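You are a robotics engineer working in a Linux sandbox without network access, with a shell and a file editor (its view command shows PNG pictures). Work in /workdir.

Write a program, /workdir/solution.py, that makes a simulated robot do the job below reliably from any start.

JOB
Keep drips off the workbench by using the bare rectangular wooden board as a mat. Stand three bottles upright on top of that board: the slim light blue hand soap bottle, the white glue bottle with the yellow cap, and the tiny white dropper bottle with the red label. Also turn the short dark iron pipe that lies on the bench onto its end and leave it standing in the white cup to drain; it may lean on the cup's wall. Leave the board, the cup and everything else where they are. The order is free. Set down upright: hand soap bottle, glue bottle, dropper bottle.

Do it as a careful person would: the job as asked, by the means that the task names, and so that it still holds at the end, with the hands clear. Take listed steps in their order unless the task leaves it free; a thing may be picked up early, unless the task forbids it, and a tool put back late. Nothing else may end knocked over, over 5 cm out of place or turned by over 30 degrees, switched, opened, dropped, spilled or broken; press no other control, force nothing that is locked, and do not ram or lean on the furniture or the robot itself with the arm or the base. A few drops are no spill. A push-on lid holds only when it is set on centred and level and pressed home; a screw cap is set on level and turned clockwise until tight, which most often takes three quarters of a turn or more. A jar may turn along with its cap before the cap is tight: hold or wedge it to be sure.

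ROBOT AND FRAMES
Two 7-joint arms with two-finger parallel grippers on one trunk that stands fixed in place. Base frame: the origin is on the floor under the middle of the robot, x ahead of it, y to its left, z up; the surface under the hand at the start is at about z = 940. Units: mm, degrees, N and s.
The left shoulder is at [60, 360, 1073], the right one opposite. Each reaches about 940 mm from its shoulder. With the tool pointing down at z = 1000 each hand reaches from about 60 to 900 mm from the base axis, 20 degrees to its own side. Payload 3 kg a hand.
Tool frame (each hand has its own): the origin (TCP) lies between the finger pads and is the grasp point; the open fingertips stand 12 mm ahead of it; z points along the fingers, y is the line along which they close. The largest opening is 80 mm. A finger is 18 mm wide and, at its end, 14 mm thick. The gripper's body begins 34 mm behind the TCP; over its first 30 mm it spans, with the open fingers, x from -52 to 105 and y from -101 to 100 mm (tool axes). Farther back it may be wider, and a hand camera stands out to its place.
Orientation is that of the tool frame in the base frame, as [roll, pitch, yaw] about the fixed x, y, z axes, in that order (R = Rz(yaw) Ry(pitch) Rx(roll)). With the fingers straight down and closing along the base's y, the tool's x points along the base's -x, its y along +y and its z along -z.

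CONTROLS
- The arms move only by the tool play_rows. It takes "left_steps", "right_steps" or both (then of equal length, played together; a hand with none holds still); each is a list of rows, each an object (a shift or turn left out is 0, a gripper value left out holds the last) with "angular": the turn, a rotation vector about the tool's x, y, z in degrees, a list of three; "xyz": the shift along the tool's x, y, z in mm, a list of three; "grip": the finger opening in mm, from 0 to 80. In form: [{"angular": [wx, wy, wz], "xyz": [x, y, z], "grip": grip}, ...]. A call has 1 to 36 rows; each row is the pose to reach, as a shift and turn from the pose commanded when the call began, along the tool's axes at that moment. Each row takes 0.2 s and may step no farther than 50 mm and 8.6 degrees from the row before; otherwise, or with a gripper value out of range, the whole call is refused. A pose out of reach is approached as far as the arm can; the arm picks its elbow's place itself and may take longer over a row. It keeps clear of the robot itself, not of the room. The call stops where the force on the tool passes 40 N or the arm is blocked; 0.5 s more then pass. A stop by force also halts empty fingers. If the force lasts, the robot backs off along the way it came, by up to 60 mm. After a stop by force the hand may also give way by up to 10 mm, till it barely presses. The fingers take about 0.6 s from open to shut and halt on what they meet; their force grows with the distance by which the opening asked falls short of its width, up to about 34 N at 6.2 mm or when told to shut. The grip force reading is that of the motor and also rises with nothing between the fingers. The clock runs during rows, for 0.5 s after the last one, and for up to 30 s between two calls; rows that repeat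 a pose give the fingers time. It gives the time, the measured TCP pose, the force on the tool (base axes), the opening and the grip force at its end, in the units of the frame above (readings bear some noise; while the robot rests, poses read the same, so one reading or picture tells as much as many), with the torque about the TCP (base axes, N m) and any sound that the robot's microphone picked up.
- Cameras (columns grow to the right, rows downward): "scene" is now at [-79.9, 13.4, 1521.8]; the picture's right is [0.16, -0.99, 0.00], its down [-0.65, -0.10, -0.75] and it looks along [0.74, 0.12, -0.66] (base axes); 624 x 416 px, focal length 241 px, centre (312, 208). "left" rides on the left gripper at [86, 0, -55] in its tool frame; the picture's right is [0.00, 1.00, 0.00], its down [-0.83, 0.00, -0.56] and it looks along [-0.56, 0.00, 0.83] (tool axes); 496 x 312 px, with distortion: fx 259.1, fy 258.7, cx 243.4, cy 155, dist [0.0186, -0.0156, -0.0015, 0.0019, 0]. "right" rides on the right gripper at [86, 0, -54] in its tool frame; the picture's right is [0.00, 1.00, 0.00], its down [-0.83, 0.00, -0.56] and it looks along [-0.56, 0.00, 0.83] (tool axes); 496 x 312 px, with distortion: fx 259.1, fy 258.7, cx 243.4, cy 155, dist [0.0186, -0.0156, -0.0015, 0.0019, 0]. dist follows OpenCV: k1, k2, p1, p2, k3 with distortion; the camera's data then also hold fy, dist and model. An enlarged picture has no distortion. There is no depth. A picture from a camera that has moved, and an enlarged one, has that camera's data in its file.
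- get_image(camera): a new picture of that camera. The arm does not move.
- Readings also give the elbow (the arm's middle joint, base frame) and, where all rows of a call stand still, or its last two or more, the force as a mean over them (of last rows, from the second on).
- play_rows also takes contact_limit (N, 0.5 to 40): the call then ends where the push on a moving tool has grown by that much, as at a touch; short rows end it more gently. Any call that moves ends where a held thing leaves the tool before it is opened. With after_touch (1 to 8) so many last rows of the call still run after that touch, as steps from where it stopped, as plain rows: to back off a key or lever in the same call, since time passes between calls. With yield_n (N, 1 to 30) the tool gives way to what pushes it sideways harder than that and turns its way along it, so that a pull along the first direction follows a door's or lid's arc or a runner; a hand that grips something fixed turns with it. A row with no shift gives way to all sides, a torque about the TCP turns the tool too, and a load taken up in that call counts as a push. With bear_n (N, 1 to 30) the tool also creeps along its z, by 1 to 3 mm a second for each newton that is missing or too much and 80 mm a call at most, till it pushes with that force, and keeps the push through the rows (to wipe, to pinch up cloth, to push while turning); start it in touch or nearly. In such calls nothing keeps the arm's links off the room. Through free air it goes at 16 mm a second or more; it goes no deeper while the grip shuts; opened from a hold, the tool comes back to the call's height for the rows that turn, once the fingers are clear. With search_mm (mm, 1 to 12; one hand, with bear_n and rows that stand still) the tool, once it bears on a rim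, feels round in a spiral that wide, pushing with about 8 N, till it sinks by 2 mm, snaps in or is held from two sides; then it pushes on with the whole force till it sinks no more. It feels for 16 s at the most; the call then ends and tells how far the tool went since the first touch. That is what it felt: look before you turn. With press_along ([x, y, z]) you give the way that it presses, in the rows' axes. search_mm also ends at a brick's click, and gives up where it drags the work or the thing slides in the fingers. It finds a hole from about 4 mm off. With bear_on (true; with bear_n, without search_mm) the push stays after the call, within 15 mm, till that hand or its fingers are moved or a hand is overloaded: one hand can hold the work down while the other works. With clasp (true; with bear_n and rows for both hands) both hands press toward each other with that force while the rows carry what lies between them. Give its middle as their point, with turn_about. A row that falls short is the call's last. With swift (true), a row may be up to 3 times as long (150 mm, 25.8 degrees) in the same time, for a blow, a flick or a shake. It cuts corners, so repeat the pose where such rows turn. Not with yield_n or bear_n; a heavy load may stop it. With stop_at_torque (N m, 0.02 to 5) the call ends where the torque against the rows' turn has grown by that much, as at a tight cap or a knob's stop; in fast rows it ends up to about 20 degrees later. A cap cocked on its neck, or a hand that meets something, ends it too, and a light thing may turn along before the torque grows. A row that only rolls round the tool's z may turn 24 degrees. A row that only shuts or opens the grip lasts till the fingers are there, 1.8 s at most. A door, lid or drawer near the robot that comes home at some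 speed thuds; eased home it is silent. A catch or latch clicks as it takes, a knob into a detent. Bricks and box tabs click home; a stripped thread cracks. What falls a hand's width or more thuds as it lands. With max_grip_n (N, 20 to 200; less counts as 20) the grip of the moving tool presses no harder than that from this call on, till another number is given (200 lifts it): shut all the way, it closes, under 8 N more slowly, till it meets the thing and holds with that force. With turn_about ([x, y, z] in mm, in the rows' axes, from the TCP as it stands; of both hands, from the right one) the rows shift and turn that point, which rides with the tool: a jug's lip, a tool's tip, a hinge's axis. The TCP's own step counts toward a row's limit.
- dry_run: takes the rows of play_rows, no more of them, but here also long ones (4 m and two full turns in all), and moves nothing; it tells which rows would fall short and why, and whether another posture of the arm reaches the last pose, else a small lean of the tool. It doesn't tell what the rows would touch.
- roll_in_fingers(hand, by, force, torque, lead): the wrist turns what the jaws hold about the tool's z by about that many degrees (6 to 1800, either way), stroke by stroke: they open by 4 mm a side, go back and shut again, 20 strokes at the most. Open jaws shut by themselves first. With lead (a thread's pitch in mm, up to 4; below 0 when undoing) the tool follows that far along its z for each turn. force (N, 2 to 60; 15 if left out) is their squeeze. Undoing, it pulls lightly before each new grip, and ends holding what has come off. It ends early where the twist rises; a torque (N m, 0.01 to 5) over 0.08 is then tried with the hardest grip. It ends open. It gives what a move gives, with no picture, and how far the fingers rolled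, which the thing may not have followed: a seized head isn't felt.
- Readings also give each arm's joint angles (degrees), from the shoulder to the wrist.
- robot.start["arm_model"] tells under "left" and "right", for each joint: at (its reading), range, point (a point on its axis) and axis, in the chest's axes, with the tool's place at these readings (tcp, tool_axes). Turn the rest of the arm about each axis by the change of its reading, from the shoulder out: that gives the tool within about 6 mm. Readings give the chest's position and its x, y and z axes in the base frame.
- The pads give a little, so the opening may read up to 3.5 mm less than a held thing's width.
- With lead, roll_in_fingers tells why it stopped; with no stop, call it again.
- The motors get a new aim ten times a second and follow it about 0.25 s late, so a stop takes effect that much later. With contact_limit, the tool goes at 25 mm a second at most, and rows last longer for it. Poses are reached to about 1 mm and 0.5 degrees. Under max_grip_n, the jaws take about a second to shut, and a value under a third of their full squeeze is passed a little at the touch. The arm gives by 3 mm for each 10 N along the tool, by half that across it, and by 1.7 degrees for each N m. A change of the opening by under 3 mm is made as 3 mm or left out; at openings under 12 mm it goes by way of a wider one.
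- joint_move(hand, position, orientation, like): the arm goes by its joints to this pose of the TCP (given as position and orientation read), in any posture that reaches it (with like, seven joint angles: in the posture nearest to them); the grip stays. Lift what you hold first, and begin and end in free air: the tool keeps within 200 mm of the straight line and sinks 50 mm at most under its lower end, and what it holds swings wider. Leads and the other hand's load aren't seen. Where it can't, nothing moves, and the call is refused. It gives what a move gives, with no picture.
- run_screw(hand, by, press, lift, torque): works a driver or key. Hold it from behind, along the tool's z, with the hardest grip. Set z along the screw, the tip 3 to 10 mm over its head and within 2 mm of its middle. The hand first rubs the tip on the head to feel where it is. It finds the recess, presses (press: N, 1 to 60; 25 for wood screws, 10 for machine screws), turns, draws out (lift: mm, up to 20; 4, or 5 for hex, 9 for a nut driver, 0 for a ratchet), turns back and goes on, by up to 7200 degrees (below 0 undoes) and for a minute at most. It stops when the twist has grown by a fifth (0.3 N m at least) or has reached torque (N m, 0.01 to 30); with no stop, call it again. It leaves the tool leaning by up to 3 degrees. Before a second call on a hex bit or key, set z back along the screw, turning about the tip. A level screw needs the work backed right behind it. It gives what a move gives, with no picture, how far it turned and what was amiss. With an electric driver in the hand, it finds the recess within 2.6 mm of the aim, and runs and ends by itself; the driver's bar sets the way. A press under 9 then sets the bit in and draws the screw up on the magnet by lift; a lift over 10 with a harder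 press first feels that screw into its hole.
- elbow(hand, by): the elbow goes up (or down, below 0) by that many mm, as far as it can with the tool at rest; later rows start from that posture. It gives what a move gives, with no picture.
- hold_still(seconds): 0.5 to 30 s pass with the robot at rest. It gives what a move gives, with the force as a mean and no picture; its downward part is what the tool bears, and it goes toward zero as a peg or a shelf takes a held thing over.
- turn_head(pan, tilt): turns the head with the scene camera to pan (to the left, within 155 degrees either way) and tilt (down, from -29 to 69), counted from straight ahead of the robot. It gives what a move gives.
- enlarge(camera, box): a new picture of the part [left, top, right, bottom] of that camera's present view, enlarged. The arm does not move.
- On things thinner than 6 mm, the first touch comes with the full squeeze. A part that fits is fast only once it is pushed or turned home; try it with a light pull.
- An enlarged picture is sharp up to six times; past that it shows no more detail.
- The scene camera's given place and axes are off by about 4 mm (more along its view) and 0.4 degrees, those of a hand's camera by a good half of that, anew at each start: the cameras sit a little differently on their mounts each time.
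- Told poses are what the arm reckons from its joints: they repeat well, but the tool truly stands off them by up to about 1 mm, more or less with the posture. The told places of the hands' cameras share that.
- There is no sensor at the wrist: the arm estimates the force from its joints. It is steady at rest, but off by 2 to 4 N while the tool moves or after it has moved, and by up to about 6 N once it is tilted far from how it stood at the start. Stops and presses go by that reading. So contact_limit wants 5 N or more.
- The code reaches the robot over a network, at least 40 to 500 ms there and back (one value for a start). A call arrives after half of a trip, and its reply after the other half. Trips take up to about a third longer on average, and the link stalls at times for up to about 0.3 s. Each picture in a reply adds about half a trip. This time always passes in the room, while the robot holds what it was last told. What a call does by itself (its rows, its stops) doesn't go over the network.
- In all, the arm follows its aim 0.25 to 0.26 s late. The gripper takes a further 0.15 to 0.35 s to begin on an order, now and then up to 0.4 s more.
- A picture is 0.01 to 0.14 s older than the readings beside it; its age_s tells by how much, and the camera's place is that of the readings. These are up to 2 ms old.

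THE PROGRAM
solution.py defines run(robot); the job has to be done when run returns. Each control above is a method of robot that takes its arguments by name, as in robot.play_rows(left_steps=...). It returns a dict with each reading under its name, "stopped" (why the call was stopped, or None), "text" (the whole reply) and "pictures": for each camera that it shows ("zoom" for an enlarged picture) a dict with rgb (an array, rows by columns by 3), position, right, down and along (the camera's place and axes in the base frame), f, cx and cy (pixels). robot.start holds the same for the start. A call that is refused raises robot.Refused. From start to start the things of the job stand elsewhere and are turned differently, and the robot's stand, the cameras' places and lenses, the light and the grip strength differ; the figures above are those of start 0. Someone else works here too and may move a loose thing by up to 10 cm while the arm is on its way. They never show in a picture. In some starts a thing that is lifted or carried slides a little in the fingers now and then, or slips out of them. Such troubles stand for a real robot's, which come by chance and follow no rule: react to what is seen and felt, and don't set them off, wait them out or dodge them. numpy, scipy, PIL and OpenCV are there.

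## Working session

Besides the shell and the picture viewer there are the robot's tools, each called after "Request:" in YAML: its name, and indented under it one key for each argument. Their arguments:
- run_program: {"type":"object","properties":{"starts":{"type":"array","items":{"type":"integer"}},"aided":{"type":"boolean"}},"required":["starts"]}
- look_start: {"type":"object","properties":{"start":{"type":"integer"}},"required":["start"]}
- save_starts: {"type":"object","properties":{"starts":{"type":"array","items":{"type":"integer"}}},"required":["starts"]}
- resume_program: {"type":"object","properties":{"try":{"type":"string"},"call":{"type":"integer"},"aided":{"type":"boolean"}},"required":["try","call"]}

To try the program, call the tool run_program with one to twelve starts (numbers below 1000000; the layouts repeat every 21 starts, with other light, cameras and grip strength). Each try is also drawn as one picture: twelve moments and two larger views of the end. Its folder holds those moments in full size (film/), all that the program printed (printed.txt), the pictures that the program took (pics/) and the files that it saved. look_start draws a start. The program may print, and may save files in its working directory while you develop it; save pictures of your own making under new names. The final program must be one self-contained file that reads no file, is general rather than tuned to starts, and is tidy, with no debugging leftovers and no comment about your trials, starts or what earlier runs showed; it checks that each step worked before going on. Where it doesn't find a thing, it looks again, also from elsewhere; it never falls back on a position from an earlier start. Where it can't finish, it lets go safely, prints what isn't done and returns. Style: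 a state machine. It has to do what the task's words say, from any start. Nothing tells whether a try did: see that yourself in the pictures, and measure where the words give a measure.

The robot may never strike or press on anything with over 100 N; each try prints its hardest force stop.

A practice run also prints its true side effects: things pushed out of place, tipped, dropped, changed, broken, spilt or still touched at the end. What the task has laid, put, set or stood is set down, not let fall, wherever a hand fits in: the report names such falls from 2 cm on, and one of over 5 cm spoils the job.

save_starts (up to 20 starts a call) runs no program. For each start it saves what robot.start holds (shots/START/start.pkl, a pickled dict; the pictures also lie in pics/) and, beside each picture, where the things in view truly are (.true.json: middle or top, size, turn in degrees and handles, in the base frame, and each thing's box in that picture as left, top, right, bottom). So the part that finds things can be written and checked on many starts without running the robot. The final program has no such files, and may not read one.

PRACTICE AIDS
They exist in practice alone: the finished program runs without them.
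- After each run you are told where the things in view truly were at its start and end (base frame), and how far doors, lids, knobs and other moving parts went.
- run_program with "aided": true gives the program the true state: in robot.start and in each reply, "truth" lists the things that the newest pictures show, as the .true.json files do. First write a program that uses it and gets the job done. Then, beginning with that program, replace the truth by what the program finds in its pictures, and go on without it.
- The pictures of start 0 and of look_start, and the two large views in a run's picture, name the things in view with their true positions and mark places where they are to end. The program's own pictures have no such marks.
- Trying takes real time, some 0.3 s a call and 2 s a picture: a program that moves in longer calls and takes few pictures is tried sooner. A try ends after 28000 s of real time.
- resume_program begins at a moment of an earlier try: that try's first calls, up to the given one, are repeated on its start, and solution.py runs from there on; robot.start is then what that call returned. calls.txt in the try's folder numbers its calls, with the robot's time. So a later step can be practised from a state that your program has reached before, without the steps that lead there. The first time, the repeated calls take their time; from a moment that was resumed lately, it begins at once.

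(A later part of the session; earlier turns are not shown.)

```bash
cd /workdir; cat src/a_core.py src/b_stereo.py
```

```text
"""Stands three bottles on the wooden board and the iron pipe in the cup.

Units are mm, degrees and N, in the robot's base frame. A tool pose is the
vector (x, y, z, yaw, tilt): the jaws always close along a level line, and
tilt turns the fingers about that line, away from the hand camera.
"""
import contextlib
import copy
import functools
import itertools
from dataclasses import dataclass, field

import cv2
import numpy as np
from scipy import ndimage
from scipy.spatial.transform import Rotation

BENCH_Z = 940.0
UP = np.array([0.0, 0.0, 1.0])
HANDS = ("left", "right")
SIDE = {"left": 1, "right": -1}
OTHER = {"left": "right", "right": "left"}


# ------------------------------------------------------------------ geometry

def unit(v):
    return v / np.maximum(np.linalg.norm(v, axis=-1, keepdims=True), 1e-9)


def heading(yaw):
    a = np.radians(yaw)
    return np.stack([np.cos(a), np.sin(a), np.zeros_like(a)], -1)


def azimuth(v):
    return np.degrees(np.arctan2(v[..., 1], v[..., 0]))


def grid(*axes):
    """All combinations of the values, one a row."""
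    return np.stack(np.meshgrid(*axes, indexing="ij"), -1).reshape(-1, len(axes)).astype(float)


def tool_axes(poses):
    ahead = heading(poses[..., 3])
    tilt = np.radians(poses[..., 4:5])
    x = -ahead * np.cos(tilt) - UP * np.sin(tilt)
    z = ahead * np.sin(tilt) - UP * np.cos(tilt)
    return np.stack([x, np.cross(z, x), z], -1)


def to_base(poses, points):
    return poses[..., None, :3] + points @ np.swapaxes(tool_axes(poses), -1, -2)


def shifted(poses, by):
    out = np.array(poses, float)
    out[..., :3] += by
    return out


def backed(poses, distance):
    """The poses drawn back along the fingers."""
    return shifted(poses, -distance * tool_axes(poses)[..., 2])


def sampled(path, step, turn):
    """Poses along the path, at most step mm and turn degrees apart."""
    out = [path[0]]
    for a, b in zip(path, path[1:]):
        d = b - a
        n = int(np.ceil(max(np.linalg.norm(d[:3]) / step, np.linalg.norm(d[3:]) / turn, 1)))
        out += [a + d * k / n for k in range(1, n + 1)]
    return np.array(out)


def box_points(x, y, z, step=12.0):
    """Points on the faces of a box given by its three ranges."""
    ranges = np.sort(np.array([x, y, z], float))
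    points = grid(*[np.linspace(lo, hi, int(np.ceil((hi - lo) / step)) + 1) for lo, hi in ranges])
    return points[((points == ranges[:, 0]) | (points == ranges[:, 1])).any(1)]


# -------------------------------------------------------------------- things

@dataclass(frozen=True)
class Shape:
    """A body of revolution: its radius and its colours from the foot up."""
    name: str
    heights: tuple
    radii: tuple
    bands: tuple
    hollow: bool = False

    @property
    def length(self):
        return self.heights[-1]

    @property
    def radius(self):
        return max(self.radii)

    @property
    def shares(self):
        """How much each band counts in telling the shape."""
        roots = np.sqrt([high - low for low, high, _ in self.bands])
        return roots / roots.sum()

    def radius_at(self, height):
        return np.interp(height, self.heights, self.radii)


SOAP = Shape("hand soap bottle", (0, 130, 169, 170, 190), (17, 17, 6.3, 7.5, 7.5),
             ((0, 24, "blue"), (24, 43, "white"), (43, 169, "blue"), (169, 190, "white")))
GLUE = Shape("glue bottle", (0, 112, 149, 150, 170), (18, 18, 6.5, 8.3, 8.3),
             ((0, 20, "white"), (20, 37, "grey"), (37, 150, "white"), (150, 170, "yellow")))
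DROPPER = Shape("dropper bottle", (0, 60, 79, 80, 90), (12, 12, 4.5, 5.3, 5.3),
                ((0, 10, "white"), (10, 19, "red"), (19, 80, "white"), (80, 90, "black")))
PIPE = Shape("iron pipe", (0, 100), (12.6, 12.6), ((0, 50, "black"), (50, 100, "black")))
CUP = Shape("cup", (0, 95), (37, 45), ((0, 48, "white"), (48, 95, "white")), hollow=True)
BOTTLES = (DROPPER, GLUE, SOAP)
WORK = (PIPE,) + BOTTLES
CUP_FLOOR = 4.0


@dataclass
class Thing:
    """A shape at a place: the middle of its foot and the way to its top."""
    shape: Shape
    foot: np.ndarray
    axis: np.ndarray = field(default_factory=UP.copy)

    @property
    def upright(self):
        return self.axis[2] > 0.9

    @property
    def middle(self):
        return self.at(self.shape.length / 2)

    def at(self, height):
        return self.foot + np.multiply.outer(height, self.axis)

    def reversed(self):
        return Thing(self.shape, self.at(self.shape.length), -self.axis)

    def turned(self, degrees, height):
        """The thing turned about the vertical through its point at this height."""
        axis = Rotation.from_euler("z", degrees, degrees=True).apply(self.axis)
        return Thing(self.shape, self.at(height) - axis * height, axis)

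    def in_tool(self, pose):
        axes = tool_axes(pose)
        return Thing(self.shape, (self.foot - pose[:3]) @ axes, self.axis @ axes)

    def in_base(self, pose):
        axes = tool_axes(pose)
        return Thing(self.shape, pose[:3] + axes @ self.foot, axes @ self.axis)

    def points(self, below=0.0):
        """Points on the surface, with the foot drawn out by below."""
        a = unit(np.cross(self.axis, [0.6, 0.8, 0.1]))
        ring = heading(np.arange(0, 360, 45.0))[:, :2] @ np.array([a, np.cross(self.axis, a)])
        heights = np.linspace(-below, self.shape.length, int(self.shape.length / 12) + 2)
        radii = self.shape.radius_at(heights)
        return (self.at(heights)[:, None] + radii[:, None, None] * ring).reshape(-1, 3)

    def distance(self, points):
        offset = points - self.foot
        height = offset @ self.axis
        radial = np.sqrt(np.maximum(np.einsum("...i,...i", offset, offset) - height ** 2, 0))
        sideways = radial - self.shape.radius_at(height)
        if self.shape.hollow:
            sideways = np.abs(sideways + 1) - 1
        endways = np.maximum(-height, height - self.shape.length)
        return np.hypot(np.maximum(sideways, 0), np.maximum(endways, 0))


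@dataclass
class Board:
    centre: np.ndarray
    yaw: float
    HALF = np.array([100.0, 70.0])
    TOP = BENCH_Z + 38.0

    @property
    def axes(self):
        return heading(np.array([self.yaw, self.yaw + 90.0]))[:, :2]

    @property
    def middle(self):
        return np.append(self.centre, self.TOP)

    def on_top(self, local):
        xy = self.centre + local @ self.axes
        return np.concatenate([xy, np.full(xy.shape[:-1] + (1,), self.TOP)], -1)

    def inset(self, points):
        """How far the points lie within the outline, seen from above."""
        return (self.HALF - np.abs((points[..., :2] - self.centre) @ self.axes.T)).min(-1)

    def clearance(self, points):
        """The distance, counted severalfold because the edges, and still more the top, are known well."""
        return np.hypot(2 * np.maximum(-self.inset(points), 0), 4 * np.maximum(points[..., 2] - self.TOP, 0))


# ------------------------------------------------------------ the robot's body

HAND_BOXES = (
    ((-20, 20), (-102, 102), (-110, -34)),
    ((-52, -30), (-17, 17), (-82, -45)),
    ((74, 107), (-15, 15), (-82, -49)),
    ((28, 74), (-8, 8), (-94, -72)),
    ((-20, 20), (-104, 88), (-145, -110)),
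)
HAND_POINTS = np.concatenate([box_points(*box, step=14.0) for box in HAND_BOXES])


# A finger from its tip back: z, half its width, and its inner and outer faces from the pad.
FINGER = ((12, 9, 0, 13), (3, 9, 0, 14), (-6, 9, 0, 14), (-14, 10, 11, 20), (-23, 11, 16, 26), (-34, 11, 12, 26))


def finger_points(opening, side):
    return np.array([(x, side * (opening / 2 + y), z) for z, half, inner, outer in FINGER
                     for x in (-half, 0, half) for y in (inner, outer)], float)


def hand_points(opening):
    return np.concatenate([HAND_POINTS, finger_points(opening, 1), finger_points(opening, -1)])


def turn_matrices(axis, degrees):
    k = np.cross(np.eye(3), axis)
    a = np.radians(degrees)[:, None, None]
    return np.eye(3) + np.sin(a) * k + (1 - np.cos(a)) * (k @ k)


class ArmModel:
    """Kinematics of one arm: how easy a pose is, and where the links then are."""

    def __init__(self, hand, start):
        model = start["arm_model"][hand]
        chest = np.array(start["chest position"], float)
        self.side = SIDE[hand]
        self.rest = np.array(model["at"], float)
        self.limits = np.array(model["range"], float)
        self.points = np.array(model["point"], float) + chest
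        self.axes = unit(np.array(model["axis"], float))
        self.tcp = np.array(model["tcp"], float) + chest
        self.tool = np.array(model["tool_axes"], float).T
        self.shoulder = self.points[0]

    def forward(self, joints):
        rotation = np.tile(np.eye(3), (len(joints), 1, 1))
        shift = np.zeros((len(joints), 3))
        points, axes = [], []
        for point, axis, change in zip(self.points, self.axes, (joints - self.rest).T):
            points.append(rotation @ point + shift)
            axes.append(rotation @ axis)
            rotation = rotation @ turn_matrices(axis, change)
            shift = points[-1] - rotation @ point
        return rotation @ self.tcp + shift, rotation @ self.tool, np.stack(points, 1), np.stack(axes, 1)

    def stepped(self, joints, poses):
        """The joints after the least step toward the poses, and what they missed them by before it."""
        tcp, axes, joint_points, joint_axes = self.forward(joints)
        turn = Rotation.from_matrix(tool_axes(poses) @ np.swapaxes(axes, 1, 2)).as_rotvec()
        error = np.concatenate([(poses[:, :3] - tcp) / 300, turn], 1)
        jacobian = np.concatenate([np.cross(joint_axes, tcp[:, None] - joint_points) / 300, joint_axes], 2)
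        normal = np.swapaxes(jacobian, 1, 2) @ jacobian + 0.002 * np.eye(6)
        step = np.degrees((jacobian @ np.linalg.solve(normal, error[..., None]))[..., 0])
        step /= np.maximum(np.abs(step).max(1, keepdims=True) / 15, 1)
        return np.clip(joints + step, self.limits[:, 0], self.limits[:, 1]), 300 * np.linalg.norm(error, axis=1)

    def solve(self, poses):
        """Joint angles near the resting posture, and what they miss the poses by."""
        swing = azimuth(poses[:, :3] - self.shoulder) - azimuth(self.tcp - self.shoulder)
        joints = np.tile(self.rest, (len(poses), 1))
        joints[:, 0] += swing * self.axes[0, 2]
        joints[:, 6] += (poses[:, 3] - swing) * self.axes[6, 2]
        for _ in range(30):
            joints, miss = self.stepped(joints, poses)
        return joints, miss

    def track(self, joints, poses):
        """The postures at a run of poses for an arm that moves its joints as little as it can, as the robot does."""
        postures = [joints[None]]
        for pose in np.repeat(poses, 3, 0):
            postures.append(self.stepped(postures[-1], pose[None])[0])
        return np.concatenate(postures[3::3])

    def strain(self, joints, miss):
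        """A cost that grows toward the joints' limits and the stretched arm."""
        spare = np.minimum(joints - self.limits[:, 0], self.limits[:, 1] - joints)
        cost = 6 * (np.maximum(1 - spare / 20, 0) ** 2).sum(1) + 6 * np.maximum((55 - joints[:, 3]) / 25, 0) ** 2
        cost += ((joints[:, [2, 4]] / 90) ** 2).sum(1)
        return np.where((miss < 1.5) & (joints[:, 3] > 33), cost, np.inf)

    def links(self, joints):
        """Balls (centres, radii) that cover the arm from the shoulder to the flange."""
        tcp, axes, points, _ = self.forward(joints)
        elbow, wrist = points[:, 3], points[:, 4]
        balls = [(tcp - back * axes[..., 2], radius) for back, radius in ((135, 48), (175, 50), (215, 55), (250, 48))]
        balls += [(wrist + share * (elbow - wrist), 72) for share in np.linspace(0, 1, 6)]
        balls += [(elbow + share * (self.shoulder - elbow), 75) for share in (0.33, 0.67)]
        return np.stack([centre for centre, _ in balls], 1), np.array([radius for _, radius in balls], float)


# ------------------------------------------------------- pictures and heights

CELL = 4.0
LEVELS = 75


class View:
    """An undistorted picture with its camera's place, and where the robot hides the scene."""

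    def __init__(self, camera, picture):
        self.camera = camera
        self.rgb = picture["rgb"]
        self.size = self.rgb.shape[1::-1]
        self.lens = np.array([[picture["f"], 0, picture["cx"] - 0.5],
                              [0, picture.get("fy", picture["f"]), picture["cy"] - 0.5], [0, 0, 1]])
        if picture.get("dist") is not None:
            distortion = np.array(picture["dist"], float)
            maps = cv2.initUndistortRectifyMap(self.lens, distortion, None, self.lens, self.size, cv2.CV_32FC1)
            self.rgb = cv2.remap(self.rgb, *maps, cv2.INTER_CUBIC, borderMode=cv2.BORDER_REPLICATE)
        self.told = np.array([picture[key] for key in ("position", "right", "down", "along")], float)
        self.mount(np.zeros(6))
        self.open = np.ones(self.rgb.shape[:2], np.uint8)
        self.surface = np.zeros(self.open.shape, np.float32)
        self.tones, self.colours = None, {}

    def mount(self, error):
        """Corrects the camera's told place by a shift and a turn in its own axes."""
        self.place = self.told[0] + error[:3] @ self.told[1:]
        self.matrix = self.lens @ Rotation.from_rotvec(error[3:], degrees=True).as_matrix() @ self.told[1:]

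    def sample(self, images, points):
        """What the images hold at a table of points, channel upon channel; zero outside them."""
        pixels = self.project(points)[0].astype(np.float32)
        return np.dstack([cv2.remap(image, pixels, None, cv2.INTER_LINEAR) for image in images])

    def read(self, colour, points):
        """Channels for a table of points: the share of the colour, whether it is seen, the surface and the tones."""
        samples = self.sample((self.colours[colour], self.open, self.surface, self.tones), points)
        samples[..., 0] /= 255
        return samples

    def project(self, points):
        """Pixels and depths of the points."""
        q = (points - self.place) @ self.matrix.T
        return q[..., :2] / np.maximum(q[..., 2:], 1.0), q[..., 2]

    def level(self, z):
        """The homography from (x, y) at height z into the picture."""
        return self.matrix @ np.array([[1, 0, -self.place[0]], [0, 1, -self.place[1]], [0, 0, z - self.place[2]]])

    def outline(self, points, pad):
        """The mask of the points' hull, grown by pad pixels."""
        mask = np.zeros_like(self.open)
        pixels, depth = self.project(points)
        if (depth > 10).sum() > 2:
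            hull = cv2.convexHull(np.rint(pixels[depth > 10]).astype(np.int32))
            cv2.fillConvexPoly(mask, hull, 1)
            cv2.polylines(mask, [hull], True, 1, 2 * pad + 1)
        return mask > 0

    def hide(self, points, pad=5):
        self.open[self.outline(points, pad)] = 0


def match_features(view):
    """Texture, lightness and hue as bytes; hidden pixels are zero."""
    rgb = cv2.GaussianBlur(view.rgb.astype(np.float32), (0, 0), 0.7) + 10
    light = np.log(rgb.mean(-1))
    detail = light - cv2.GaussianBlur(light, (0, 0), 2.5)
    detail /= np.sqrt(cv2.GaussianBlur(detail ** 2, (0, 0), 3) + 0.015 ** 2)
    red, green, blue = np.moveaxis(cv2.GaussianBlur(np.log(rgb), (0, 0), 0.7), -1, 0)
    light -= np.median(light[view.open > 0])
    features = np.clip(128 + np.dstack([22 * detail, 50 * light, 200 * (red - green), 160 * (green - blue)]), 30, 255)
    return features.astype(np.uint8) * view.open[..., None]


def mounting_error(views, front):
    """The error of one camera's mount that makes its views of the bench's grain agree best."""
    middle = np.mean([view.place[1] for view in views])
    points = grid(front + np.arange(60, 420, 3.0), middle + np.arange(-330, 330, 3.0), [BENCH_Z]).reshape(120, 220, 3)
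    textures = [match_features(view)[..., 0].astype(np.float32) for view in views]
    masks = [cv2.erode(view.open, np.ones((19, 19)), borderValue=0) for view in views]
    seen = np.array([view.sample([mask], points)[..., 0] for view, mask in zip(views, masks)])
    count = np.maximum(seen.sum(0), 1)
    usual = np.array([2.5, 2.5, 2.5, 0.25, 0.25, 0.25])

    def differences(error, images):
        for view in views:
            view.mount(error * usual)
        samples = np.array([view.sample([image], points)[..., 0] for view, image in zip(views, images)])
        return (samples - (samples * seen).sum(0) / count) * seen

    error = np.zeros(6)
    for blur in np.repeat([1.6, 1.0, 0.6], 5):
        images = [cv2.GaussianBlur(texture, (0, 0), blur) for texture in textures]
        residual = differences(error, images)
        spread = cv2.blur((residual ** 2).sum(0) / np.maximum(count - 1, 1), (7, 7))
        flat = (count >= 4) & (spread < np.median(spread[count >= 4]))
        slopes = np.array([(differences(error + step, images) - differences(error - step, images))[:, flat].ravel()
                           for step in 0.2 * np.eye(6)]) / 0.4
        prior = 20 * spread[flat].mean()
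        gradient = slopes @ residual[:, flat].ravel() + prior * error
        error -= np.linalg.solve(slopes @ slopes.T + prior * np.eye(6), gradient)
    return error * usual


def smoothed_costs(costs, light, step=10, jump=90):
    """Semi-global matching along rows and columns; jumps are cheap at edges."""
    total = np.zeros(costs.shape, np.int16)
    for order in ((0, 1, 2), (1, 0, 2)):
        lines, summed, shades = costs.transpose(order), total.transpose(order), light.transpose(order[:2])
        for way in (1, -1):
            previous, shade = np.zeros(lines.shape[1:], np.int16), shades[::way][0]
            for i in range(len(lines))[::way]:
                penalty = (2 * step + jump / (1 + np.abs(shades[i] - shade) / 2.5)).astype(np.int16)
                best, beside = np.minimum(previous, penalty[:, None]), previous + step
                np.minimum(best[:, 1:], beside[:, :-1], out=best[:, 1:])
                np.minimum(best[:, :-1], beside[:, 1:], out=best[:, :-1])
                best += lines[i]
                summed[i] += best
                previous, shade = best - best.min(1, keepdims=True), shades[i]
    return total


def sweep(view, neighbours, features):
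    """The height of the surface seen at each pixel, or zero where no match is found."""
    low, high = 1 / (view.place[2] - BENCH_Z + 20), 1 / (view.place[2] - BENCH_Z - 280)
    heights = view.place[2] - 1 / (low + (high - low) * np.linspace(0, 1, 96) ** 1.5)
    own = features[view]
    cap, channels = np.full_like(own, 25), np.ones((1, 4), np.float32)
    costs = np.zeros(view.open.shape + heights.shape, np.uint8)
    for level, z in enumerate(heights):
        best = second = np.full_like(view.open, 45)
        for other in neighbours:
            warp = other.level(z) @ np.linalg.inv(view.level(z))
            seen = cv2.warpPerspective(features[other], warp, view.size, flags=cv2.INTER_LINEAR | cv2.WARP_INVERSE_MAP)
            cost = cv2.transform(cv2.min(cv2.absdiff(seen, own), cap), channels)
            cost[seen[..., 0] < 25] = 45
            cost = cv2.blur(cost, (3, 3))
            best, second = cv2.min(best, cost), cv2.min(second, cv2.max(best, cost))
        costs[..., level] = cv2.addWeighted(best, 0.5, second, 0.5, 0) * view.open
    total = smoothed_costs(costs, own[..., 1].astype(np.float32))
    index = total.argmin(-1).clip(1, len(heights) - 2)[..., None]
    below, at, above = (np.take_along_axis(total, index + k, -1)[..., 0].astype(np.float32) for k in (-1, 0, 1))
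    exact = index[..., 0] + np.clip((below - above) / (2 * np.maximum(below + above - 2 * at, 1)), -1, 1)
    matched = cv2.blur(np.take_along_axis(costs, index, -1)[..., 0], (5, 5)) <= 32
    return (np.interp(exact, np.arange(len(heights)), heights) * matched * view.open).astype(np.float32)


def measure_surfaces(views):
    """Gives each view of one camera its surface heights, levelled on the bench."""
    features = {view: match_features(view) for view in views}
    for view in views:
        nearest = sorted(views, key=lambda other: np.linalg.norm(other.place - view.place))
        view.surface = sweep(view, nearest[1:5], features)
    error = np.median(np.concatenate([v.surface[np.abs(v.surface - BENCH_Z) < 10] for v in views])) - BENCH_Z
    for view in views:
        view.surface[view.surface > 0] -= error


@dataclass
class HeightMap:
    origin: np.ndarray
    heights: np.ndarray

    def cells(self, points):
        index = np.rint((points[..., :2] - self.origin) / CELL).astype(int)
        index = np.clip(index, 0, np.array(self.heights.shape) - 1)
        return index[..., 0], index[..., 1]

    def places(self):
        return self.origin + CELL * np.moveaxis(np.indices(self.heights.shape), 0, -1)

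    def sample(self, view, image, z):
        """What the image shows of each cell at height z."""
        to_xy = np.array([[0, CELL, self.origin[0]], [CELL, 0, self.origin[1]], [0, 0, 1]])
        return cv2.warpPerspective(image, view.level(z) @ to_xy, self.heights.shape[::-1],
                                   flags=cv2.INTER_NEAREST | cv2.WARP_INVERSE_MAP)

    def fuse(self, views, leave_out=()):
        """Sets each column to the height that best parts the votes for solid and for empty."""
        votes = np.zeros((LEVELS + 1,) + self.heights.shape, np.float32)
        for view in views:
            surface = view.surface.copy()
            for thing in leave_out:
                surface[view.outline(thing.points(), 7)] = 0
            for level in range(LEVELS):
                z = BENCH_Z + CELL * (level + 0.5)
                seen = self.sample(view, surface, z)
                votes[level + 1] += np.select([seen == 0, seen < z - 2, seen < z + 14], [0, -1, 1], 0.08)
        self.heights = (BENCH_Z + CELL * np.cumsum(votes, 0).argmax(0)).astype(np.float32)

    def front_edge(self, views):
        """The x from which on several views saw the bare bench."""
        bare = sum(np.abs(self.sample(view, view.surface, BENCH_Z) - BENCH_Z) < 6 for view in views) >= 3
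        share = ndimage.minimum_filter1d(bare[:, np.abs(self.places()[0, :, 1]) < 300].mean(1), 5, origin=-2)
        return self.origin[0] + CELL * np.argmax(share > 0.5)


def rough_front(view):
    """Where the band of bare wood begins, seen by the head camera."""
    xs, ys = np.arange(0, 1100, 5.0), np.arange(-300, 300, 5.0)
    pixels, _ = view.project(grid(xs, ys, [BENCH_Z]).reshape(len(xs), len(ys), 3))
    rgb = cv2.remap(cv2.GaussianBlur(view.rgb, (0, 0), 1), pixels.astype(np.float32), None, cv2.INTER_LINEAR) + 4.0
    warm, yellow = np.log(rgb[..., 0] / rgb[..., 1]), np.log(rgb[..., 1] / rgb[..., 2])
    wood = (warm > 0) & (warm < 0.42) & (yellow > 0.12) & (yellow < 0.75) & (rgb.max(-1) > 50)
    summed = np.r_[0, np.cumsum(wood.mean(1))]
    i = np.arange(20, len(xs) - 30)
    return xs[i[np.argmax((summed[i + 30] - summed[i]) / 30 - (summed[i] - summed[i - 20]) / 20)]]
```

```bash
cd /workdir; cat src/c_find.py
```

```text
# ------------------------------------------------------------- finding things

# Tones are the logarithms of lightness, of red over green and of green over blue.
WOOD_TONE = np.array([0.0, 0.11, 0.26], np.float32)
TONE_BLUR = np.array([0.3, 0.05, 0.08], np.float32)
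COLOURS = {
    "white": ((-0.45, -0.06, -0.10), (9, 0.16, 0.17)),
    "grey": ((-9, -0.06, -0.10), (-0.15, 0.14, 0.19)),
    "black": ((-9, -0.08, -0.14), (-0.25, 0.15, 0.20)),
    "blue": ((-0.6, -0.32, -0.40), (9, -0.01, -0.02)),
    "red": ((-1.0, 0.19, -0.15), (9, 9, 0.25)),
    "yellow": ((-0.6, 0.02, 0.60), (9, 0.35, 9)),
}


def tones(view):
    rgb = cv2.GaussianBlur(view.rgb.astype(np.float32), (0, 0), 0.6) + 10
    return np.log(np.dstack([rgb.mean(-1), rgb[..., 0] / rgb[..., 1], rgb[..., 1] / rgb[..., 2]]))


def colour_cast(views):
    """How one camera tints the bench's wood."""
    return np.median(np.concatenate([tones(v)[np.abs(v.surface - BENCH_Z) < 5] for v in views]), 0) - WOOD_TONE


def sort_colours(view, cast):
    """Gives the view a map for each colour, with the light measured on the wood nearby."""
    tone = tones(view) - cast
    wood = np.float32((np.abs(tone - WOOD_TONE)[..., 1:] < TONE_BLUR[1:] * 1.4).all(-1) & (view.open > 0))
    light = np.percentile(tone[wood > 0, 0], 60) if wood.mean() > 0.02 else 0
    near, count = (cv2.GaussianBlur(image, (0, 0), 14) for image in (tone[..., 0] * wood, wood))
    view.tones = tone / TONE_BLUR
    tone[..., 0] -= (near + 0.05 * light) / (count + 0.05)
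    for name, (low, high) in COLOURS.items():
        within = (np.minimum(tone - np.float32(low), np.float32(high) - tone) / TONE_BLUR).min(-1)
        view.colours[name] = np.uint8(255 * np.clip(within + 0.5, 0, 1))


@functools.cache
def probes(shape, gap):
    """For each band, rows of points: well inside the outline, just inside it and just outside it.

    Their coordinates are: along the axis, toward the camera, sideways, and toward the rim in the outline.
    """
    bands = []
    for low, high, colour in shape.bands:
        points = []
        for height, side in grid(np.linspace(low, high, max(4, int((high - low) / 14)))[1:-1], (-1, 1)):
            radius = shape.radius_at(height)
            across = (radius / 4, max(radius - gap, radius / 3), radius + gap)
            points.append([(height, np.sqrt(max(radius ** 2 - x ** 2, 0)), side * x, 0) for x in across])
        for end, way in ((0, -1), (shape.length, 1)):
            for cos, sin, _ in heading(np.array([-55.0, -20, 20, 55])) if end in (low, high) else ():
                outs = 0.7 * gap * np.array([-1.3, -1, 1])
                points.append([(end + way * out, 0, radius * sin, -way * radius * cos)
                               for out, radius in zip(outs, shape.radius_at(end) + outs)])
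        bands.append((colour, np.array(points, np.float32).swapaxes(0, 1)))
    return bands


def evidence(shape, feet, axes, views, gap):
    """For each band and place: how like the shape it looks, how much was seen, and how solid the stereo found it.

    A band must have its colour, end at an edge and not go on beyond it.
    """
    bands = probes(shape, gap)
    sums = np.zeros((len(bands), 6, len(feet)))
    for view in views:
        sight = unit(view.place - feet - axes * shape.length / 2)
        side = np.cross(axes, sight)
        front = np.cross(unit(side), axes)
        basis = np.stack([axes, front, unit(side), front * np.sign((axes * sight).sum(1, keepdims=True))], 1)
        for total, (colour, local) in zip(sums, bands):
            points = feet[:, None] + local.reshape(-1, 4) @ basis
            samples = view.read(colour, points)
            shown, seen, surface, *tone = samples.T.reshape(6, 3, -1, len(feet))
            ahead = surface - points[..., 2].T.reshape(surface.shape)
            weight = ((seen > 0.99) & (ahead < 25)).all(0) * np.linalg.norm(side, axis=1)
            contrast = np.minimum(np.sqrt(sum((part[1] - part[2]) ** 2 for part in tone)) / 2, 1)
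            parts = (1, shown[:2].mean(0), contrast, shown[2], surface[0] > 0, np.abs(ahead[0]) < 10)
            total += [(part * weight).mean(0) for part in parts]
    seen, inside, edge, beyond, measured, solid = sums.swapaxes(0, 1)
    prior = 0.03 * len(views)
    inside, edge, beyond = ((part + prior * usual) / (seen + prior)
                            for part, usual in ((inside, 0.4), (edge, 0.45), (beyond, 0.2)))
    return (0.02 + inside) * (0.02 + edge) * (1 - 0.9 * beyond) ** 2, seen, (solid + prior / 2) / (measured + prior)


def likeness(shape, feet, axes, views, gap):
    """From 0 to 1, how well a survey shows all of the shape at each of the places."""
    looks, _, solid = evidence(shape, feet, axes, views, gap)
    return np.exp(shape.shares @ np.log(looks)) * np.sqrt(shape.shares @ solid)


def placed(shape, middles, yaws, lying):
    """Feet and axes of the shape with these middles."""
    axes = heading(yaws) if lying else np.tile(UP, (len(middles), 1))
    return middles - axes * shape.length / 2, axes


def refined(thing, views, reach):
    """The likeness and the thing at its best fit within reach of where it is thought to be."""
    shape, lying = thing.shape, not thing.upright
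    best = np.r_[thing.middle, azimuth(thing.axis)]
    steps = np.linspace(-1, 1, 5)
    for gap, span in ((4.0, reach), (2.5, reach / 3), (2.0, reach / 8)):
        trials = best + span * grid(steps, steps, [0], steps if lying else [0])
        best = trials[likeness(shape, *placed(shape, trials[:, :3], trials[:, 3], lying), views, gap).argmax()]
    feet, axes = placed(shape, best[None, :3], best[None, 3], lying)
    return likeness(shape, feet, axes, views, 4.0)[0], Thing(shape, feet[0], axes[0])


def sightings(shape, lying, views, relief, front, board):
    """The few places within reach where the bench looks most like the shape, each with its likeness."""
    xy = relief.places()
    ground = np.where(board.inset(xy) > 0, Board.TOP, BENCH_Z)
    extent = 2 * shape.radius if lying else shape.length
    rise = (ndimage.maximum_filter(relief.heights, int(2.5 * shape.radius / CELL)) - ground) / extent
    possible = (rise > 0.2) & (relief.heights < ground + extent + 30) & (np.indices(ground.shape).sum(0) % 2 == 0)
    possible &= (xy[..., 0] > front) & (xy[..., 0] < front + 460) & (np.abs(xy[..., 1]) < 620)
    colour = max(shape.bands, key=lambda band: band[1] - band[0])[2]
    shown, seen = np.zeros((2,) + ground.shape)
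    for view, z in itertools.product(views, (BENCH_Z, Board.TOP)):
        shown += relief.sample(view, view.colours[colour], z + extent / 2) / 255 * (ground == z)
        seen += relief.sample(view, view.open, z + extent / 2) * (ground == z)
    middles = np.dstack([xy, ground + extent / 2])[possible & (seen > 1) & (shape.hollow | (shown > 0.2 * seen))]
    if not len(middles):
        return []
    yaws = np.arange(0, 180 if shape is PIPE else 360, 15.0) if lying else np.zeros(1)
    some = views[::2] if lying else views
    scores = np.array([likeness(shape, *placed(shape, middles, np.full(len(middles), yaw), lying), some, 5.0)
                       for yaw in yaws])
    found = []
    for _ in range(3):
        turn, index = np.unravel_index(scores.argmax(), scores.shape)
        feet, axes = placed(shape, middles[[index]], yaws[[turn]], lying)
        found.append(refined(Thing(shape, feet[0], axes[0]), views, 6))
        scores[:, np.linalg.norm(middles - middles[index], axis=1) < 40] = -1
    return found


def holds_pipe(cup, views):
    """Whether something in the cup's mouth is as dark as the pipe's bore from all sides."""
    mouth = grid(np.arange(-36, 37, 3), np.arange(-36, 37, 3), (92, 98, 103))
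    mouth = cup.foot + mouth[np.hypot(mouth[:, 0], mouth[:, 1]) < 36]
    rim = cup.at(CUP.length) + CUP.radius * heading(np.arange(0, 360, 5.0))
    shades = []
    for view in views:
        _, seen, surface, light = view.read("black", np.concatenate([rim, mouth])[None])[0, :, :4].T
        if (seen > 0.99).all() and np.percentile(surface, 90) < BENCH_Z + 130:
            shades.append(TONE_BLUR[0] * (light[len(rim):] - np.percentile(light[:len(rim)], 75)))
    return bool(shades) and np.mean(shades, 0).min() < -1.75


def close_fits(thing, view, across, trials, gap):
    """How well one view bears the thing out after each trial: a shift across the view, one along it and a turn."""
    shape = thing.shape
    middles = thing.middle + trials[:, :2] @ np.array([across, np.cross(across, UP)])
    feet, axes = placed(shape, middles, azimuth(thing.axis) + trials[:, 2], not thing.upright)
    looks, seen, _ = evidence(shape, feet, axes, [view], gap)
    return shape.shares @ (looks * seen) / (shape.shares @ seen + 0.02)


def seen_close(thing, view, across):
    """The thing as one close view shows it, corrected only across the view; None if it has been moved."""
    trials = grid(np.arange(-75, 76, 3), np.arange(-75, 76, 3), [0])
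    fits = close_fits(thing, view, across, trials, 3.5)
    nearby = fits * (np.abs(trials) <= (9, 9, 0)).all(1)
    if nearby.max() < max(0.25, 0.62 * fits.max()):
        return None
    turns = [0] if thing.upright else np.arange(-6, 7, 1.5)
    trials = trials[nearby.argmax()] + grid(np.arange(-3, 3.1, 0.5), (-2, 0, 2), turns)
    shift, _, turn = trials[close_fits(thing, view, across, trials, 1.8).argmax()]
    return Thing(thing.shape, thing.foot + shift * across, thing.axis).turned(turn, thing.shape.length / 2)


def cup_seen_close(cup, view):
    """The cup where one close view shows its white rim; None if it has been moved."""
    shifts = grid(np.arange(-30, 31), np.arange(-30, 31), [0])
    far_side = heading(azimuth(cup.foot - view.place) + np.arange(-120, 121, 6.0))
    inner, outer = (view.read("white", cup.at(CUP.length) + shifts[:, None] + radius * far_side)
                    for radius in (CUP.radius - 1.5, CUP.radius + 2))
    seen = (inner[..., 1] > 0.99) & (outer[..., 1] > 0.99)
    edge = inner[..., 0] * np.clip((inner - outer)[..., 3:] @ np.array([1, -0.5, -1]) / 2, 0, 1)
    fits = (edge * seen).sum(1) / np.maximum(seen.sum(1), 20)
    shift = shifts[fits.argmax()]
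    return Thing(CUP, cup.foot + shift) if fits.max() > 0.4 and np.linalg.norm(shift) < 12 else None


def find_board(relief):
    """The rectangle at the board's height with lower ground round it, or None."""
    top = np.clip(1.5 - np.abs(relief.heights - Board.TOP) / 6, 0, 1)
    low = np.clip((Board.TOP - 4 - relief.heights) / 12, 0, 1)
    around = CELL * (np.moveaxis(np.indices((71, 71)), 0, -1) - 35)
    best, found = 0.35, None
    for yaw in np.arange(0, 180, 1.5):
        inset = Board(np.zeros(2), yaw).inset(around)
        inside, outside = inset > 0, (inset <= 0) & (inset > -16)
        fit = cv2.filter2D(top, -1, inside / inside.sum()) ** 2 * cv2.filter2D(low, -1, outside / outside.sum())
        if fit.max() > best:
            best, found = fit.max(), Board(relief.places().reshape(-1, 2)[fit.argmax()], yaw)
    return found


def with_hidden_parts(heights):
    """Tall things are seen only in part: bridges their gaps, makes their sides steep and adds their backs and tops."""
    high = ndimage.grey_closing(np.where(heights > BENCH_Z + 200, heights, BENCH_Z), (3, 19))
    level = (high > BENCH_Z) & (ndimage.morphological_gradient(high, (1, 5)) < 14)
    flat_tops = ndimage.maximum_filter(np.where(ndimage.binary_opening(level, np.ones((2, 30))), high, BENCH_Z), 21)
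    spires = ndimage.binary_opening(heights > np.maximum(flat_tops + 14, BENCH_Z + 200), np.ones((3, 3)))
    heights = np.maximum(heights, high)
    heights = np.where(heights > BENCH_Z + 100, ndimage.maximum_filter(heights, (11, 3)), heights)
    fronts = np.where(heights > BENCH_Z + 130, ndimage.grey_opening(heights, (3, 9)), BENCH_Z)
    fall = 0.3 * CELL * np.arange(len(heights))[:, None]
    heights = np.maximum(heights, np.maximum.accumulate(fronts + fall) - fall)
    return np.where(ndimage.maximum_filter(spires, 7), BENCH_Z + 600, heights)


def clutter_map(relief, views, front, board, things):
    """The heights of all that is no part of the job."""
    clutter = HeightMap(relief.origin, relief.heights)
    clutter.fuse(views, leave_out=things)
    xy, heights = clutter.places(), clutter.heights
    heights[xy[..., 0] < front + 10] = BENCH_Z
    # The stereo smears the height of a thing over the plain wood next to it.
    heights[(board.inset(xy) > -24) & (heights < Board.TOP + 14)] = BENCH_Z
    for thing in things:
        axis = thing.at(np.linspace(0, thing.shape.length, 20))
        beside = np.min([np.linalg.norm(xy - point[:2], axis=-1) for point in axis], 0) - thing.shape.radius
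        heights[(beside < 4) | (beside < 45) & (heights < thing.foot[2] + thing.shape.radius + 10)] = BENCH_Z
    clutter.heights = with_hidden_parts(ndimage.grey_opening(heights, (2, 2)))
    return clutter


def find_things(views, relief, front, board, before):
    """The job's things by their shapes.

    A sighting counts for more where the thing was left before; a faint one will do where the bench was bare before.
    """
    things = {}
    for shape in (CUP, SOAP, GLUE, DROPPER, PIPE):
        found = [sighting for lying in (False, True)[:2 - shape.hollow]
                 for sighting in sightings(shape, lying, views, relief, front, board)]
        if before and shape in before.things:
            score, thing = refined(before.things[shape], views, 9)
            found.append((1.3 * score, thing))
        found = [(score / (0.42 if shape is PIPE else 0.2 if thing.upright else 0.31), thing) for score, thing in found
                 if all(other.distance(thing.middle) > 8 and not encloses(other, thing) for other in things.values())]
        if shape is PIPE and CUP in things and holds_pipe(things[CUP], views):
            found.append((1.2, Thing(PIPE, things[CUP].at(CUP_FLOOR))))
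        if before and all(score <= 1 for score, _ in found):
            found = [(score * (1 + before.was_bare(thing) ** 2), thing) for score, thing in found]
        score, thing = max(found, key=lambda sighting: sighting[0], default=(0, None))
        if score > 1:
            things[shape] = thing
    return things


def encloses(cup, thing):
    return cup.shape is CUP and np.linalg.norm((thing.middle - cup.foot)[:2]) < CUP.radius


def read_bench(views, near, before):
    """The world as a survey shows it, or None without the board; before is the world known so far, if any."""
    relief = HeightMap(np.array([near, -700.0]), np.zeros((170, 350), np.float32))
    relief.fuse(views)
    front, board = relief.front_edge(views), find_board(relief)
    if board is None:
        return None
    things = find_things(views, relief, front, board, before)
    world = World(clutter_map(relief, views, front, board, things.values()), front, board, things)
    if before and len(things) < len(WORK) + 1:
        world.bare = before.bare
    return world
```

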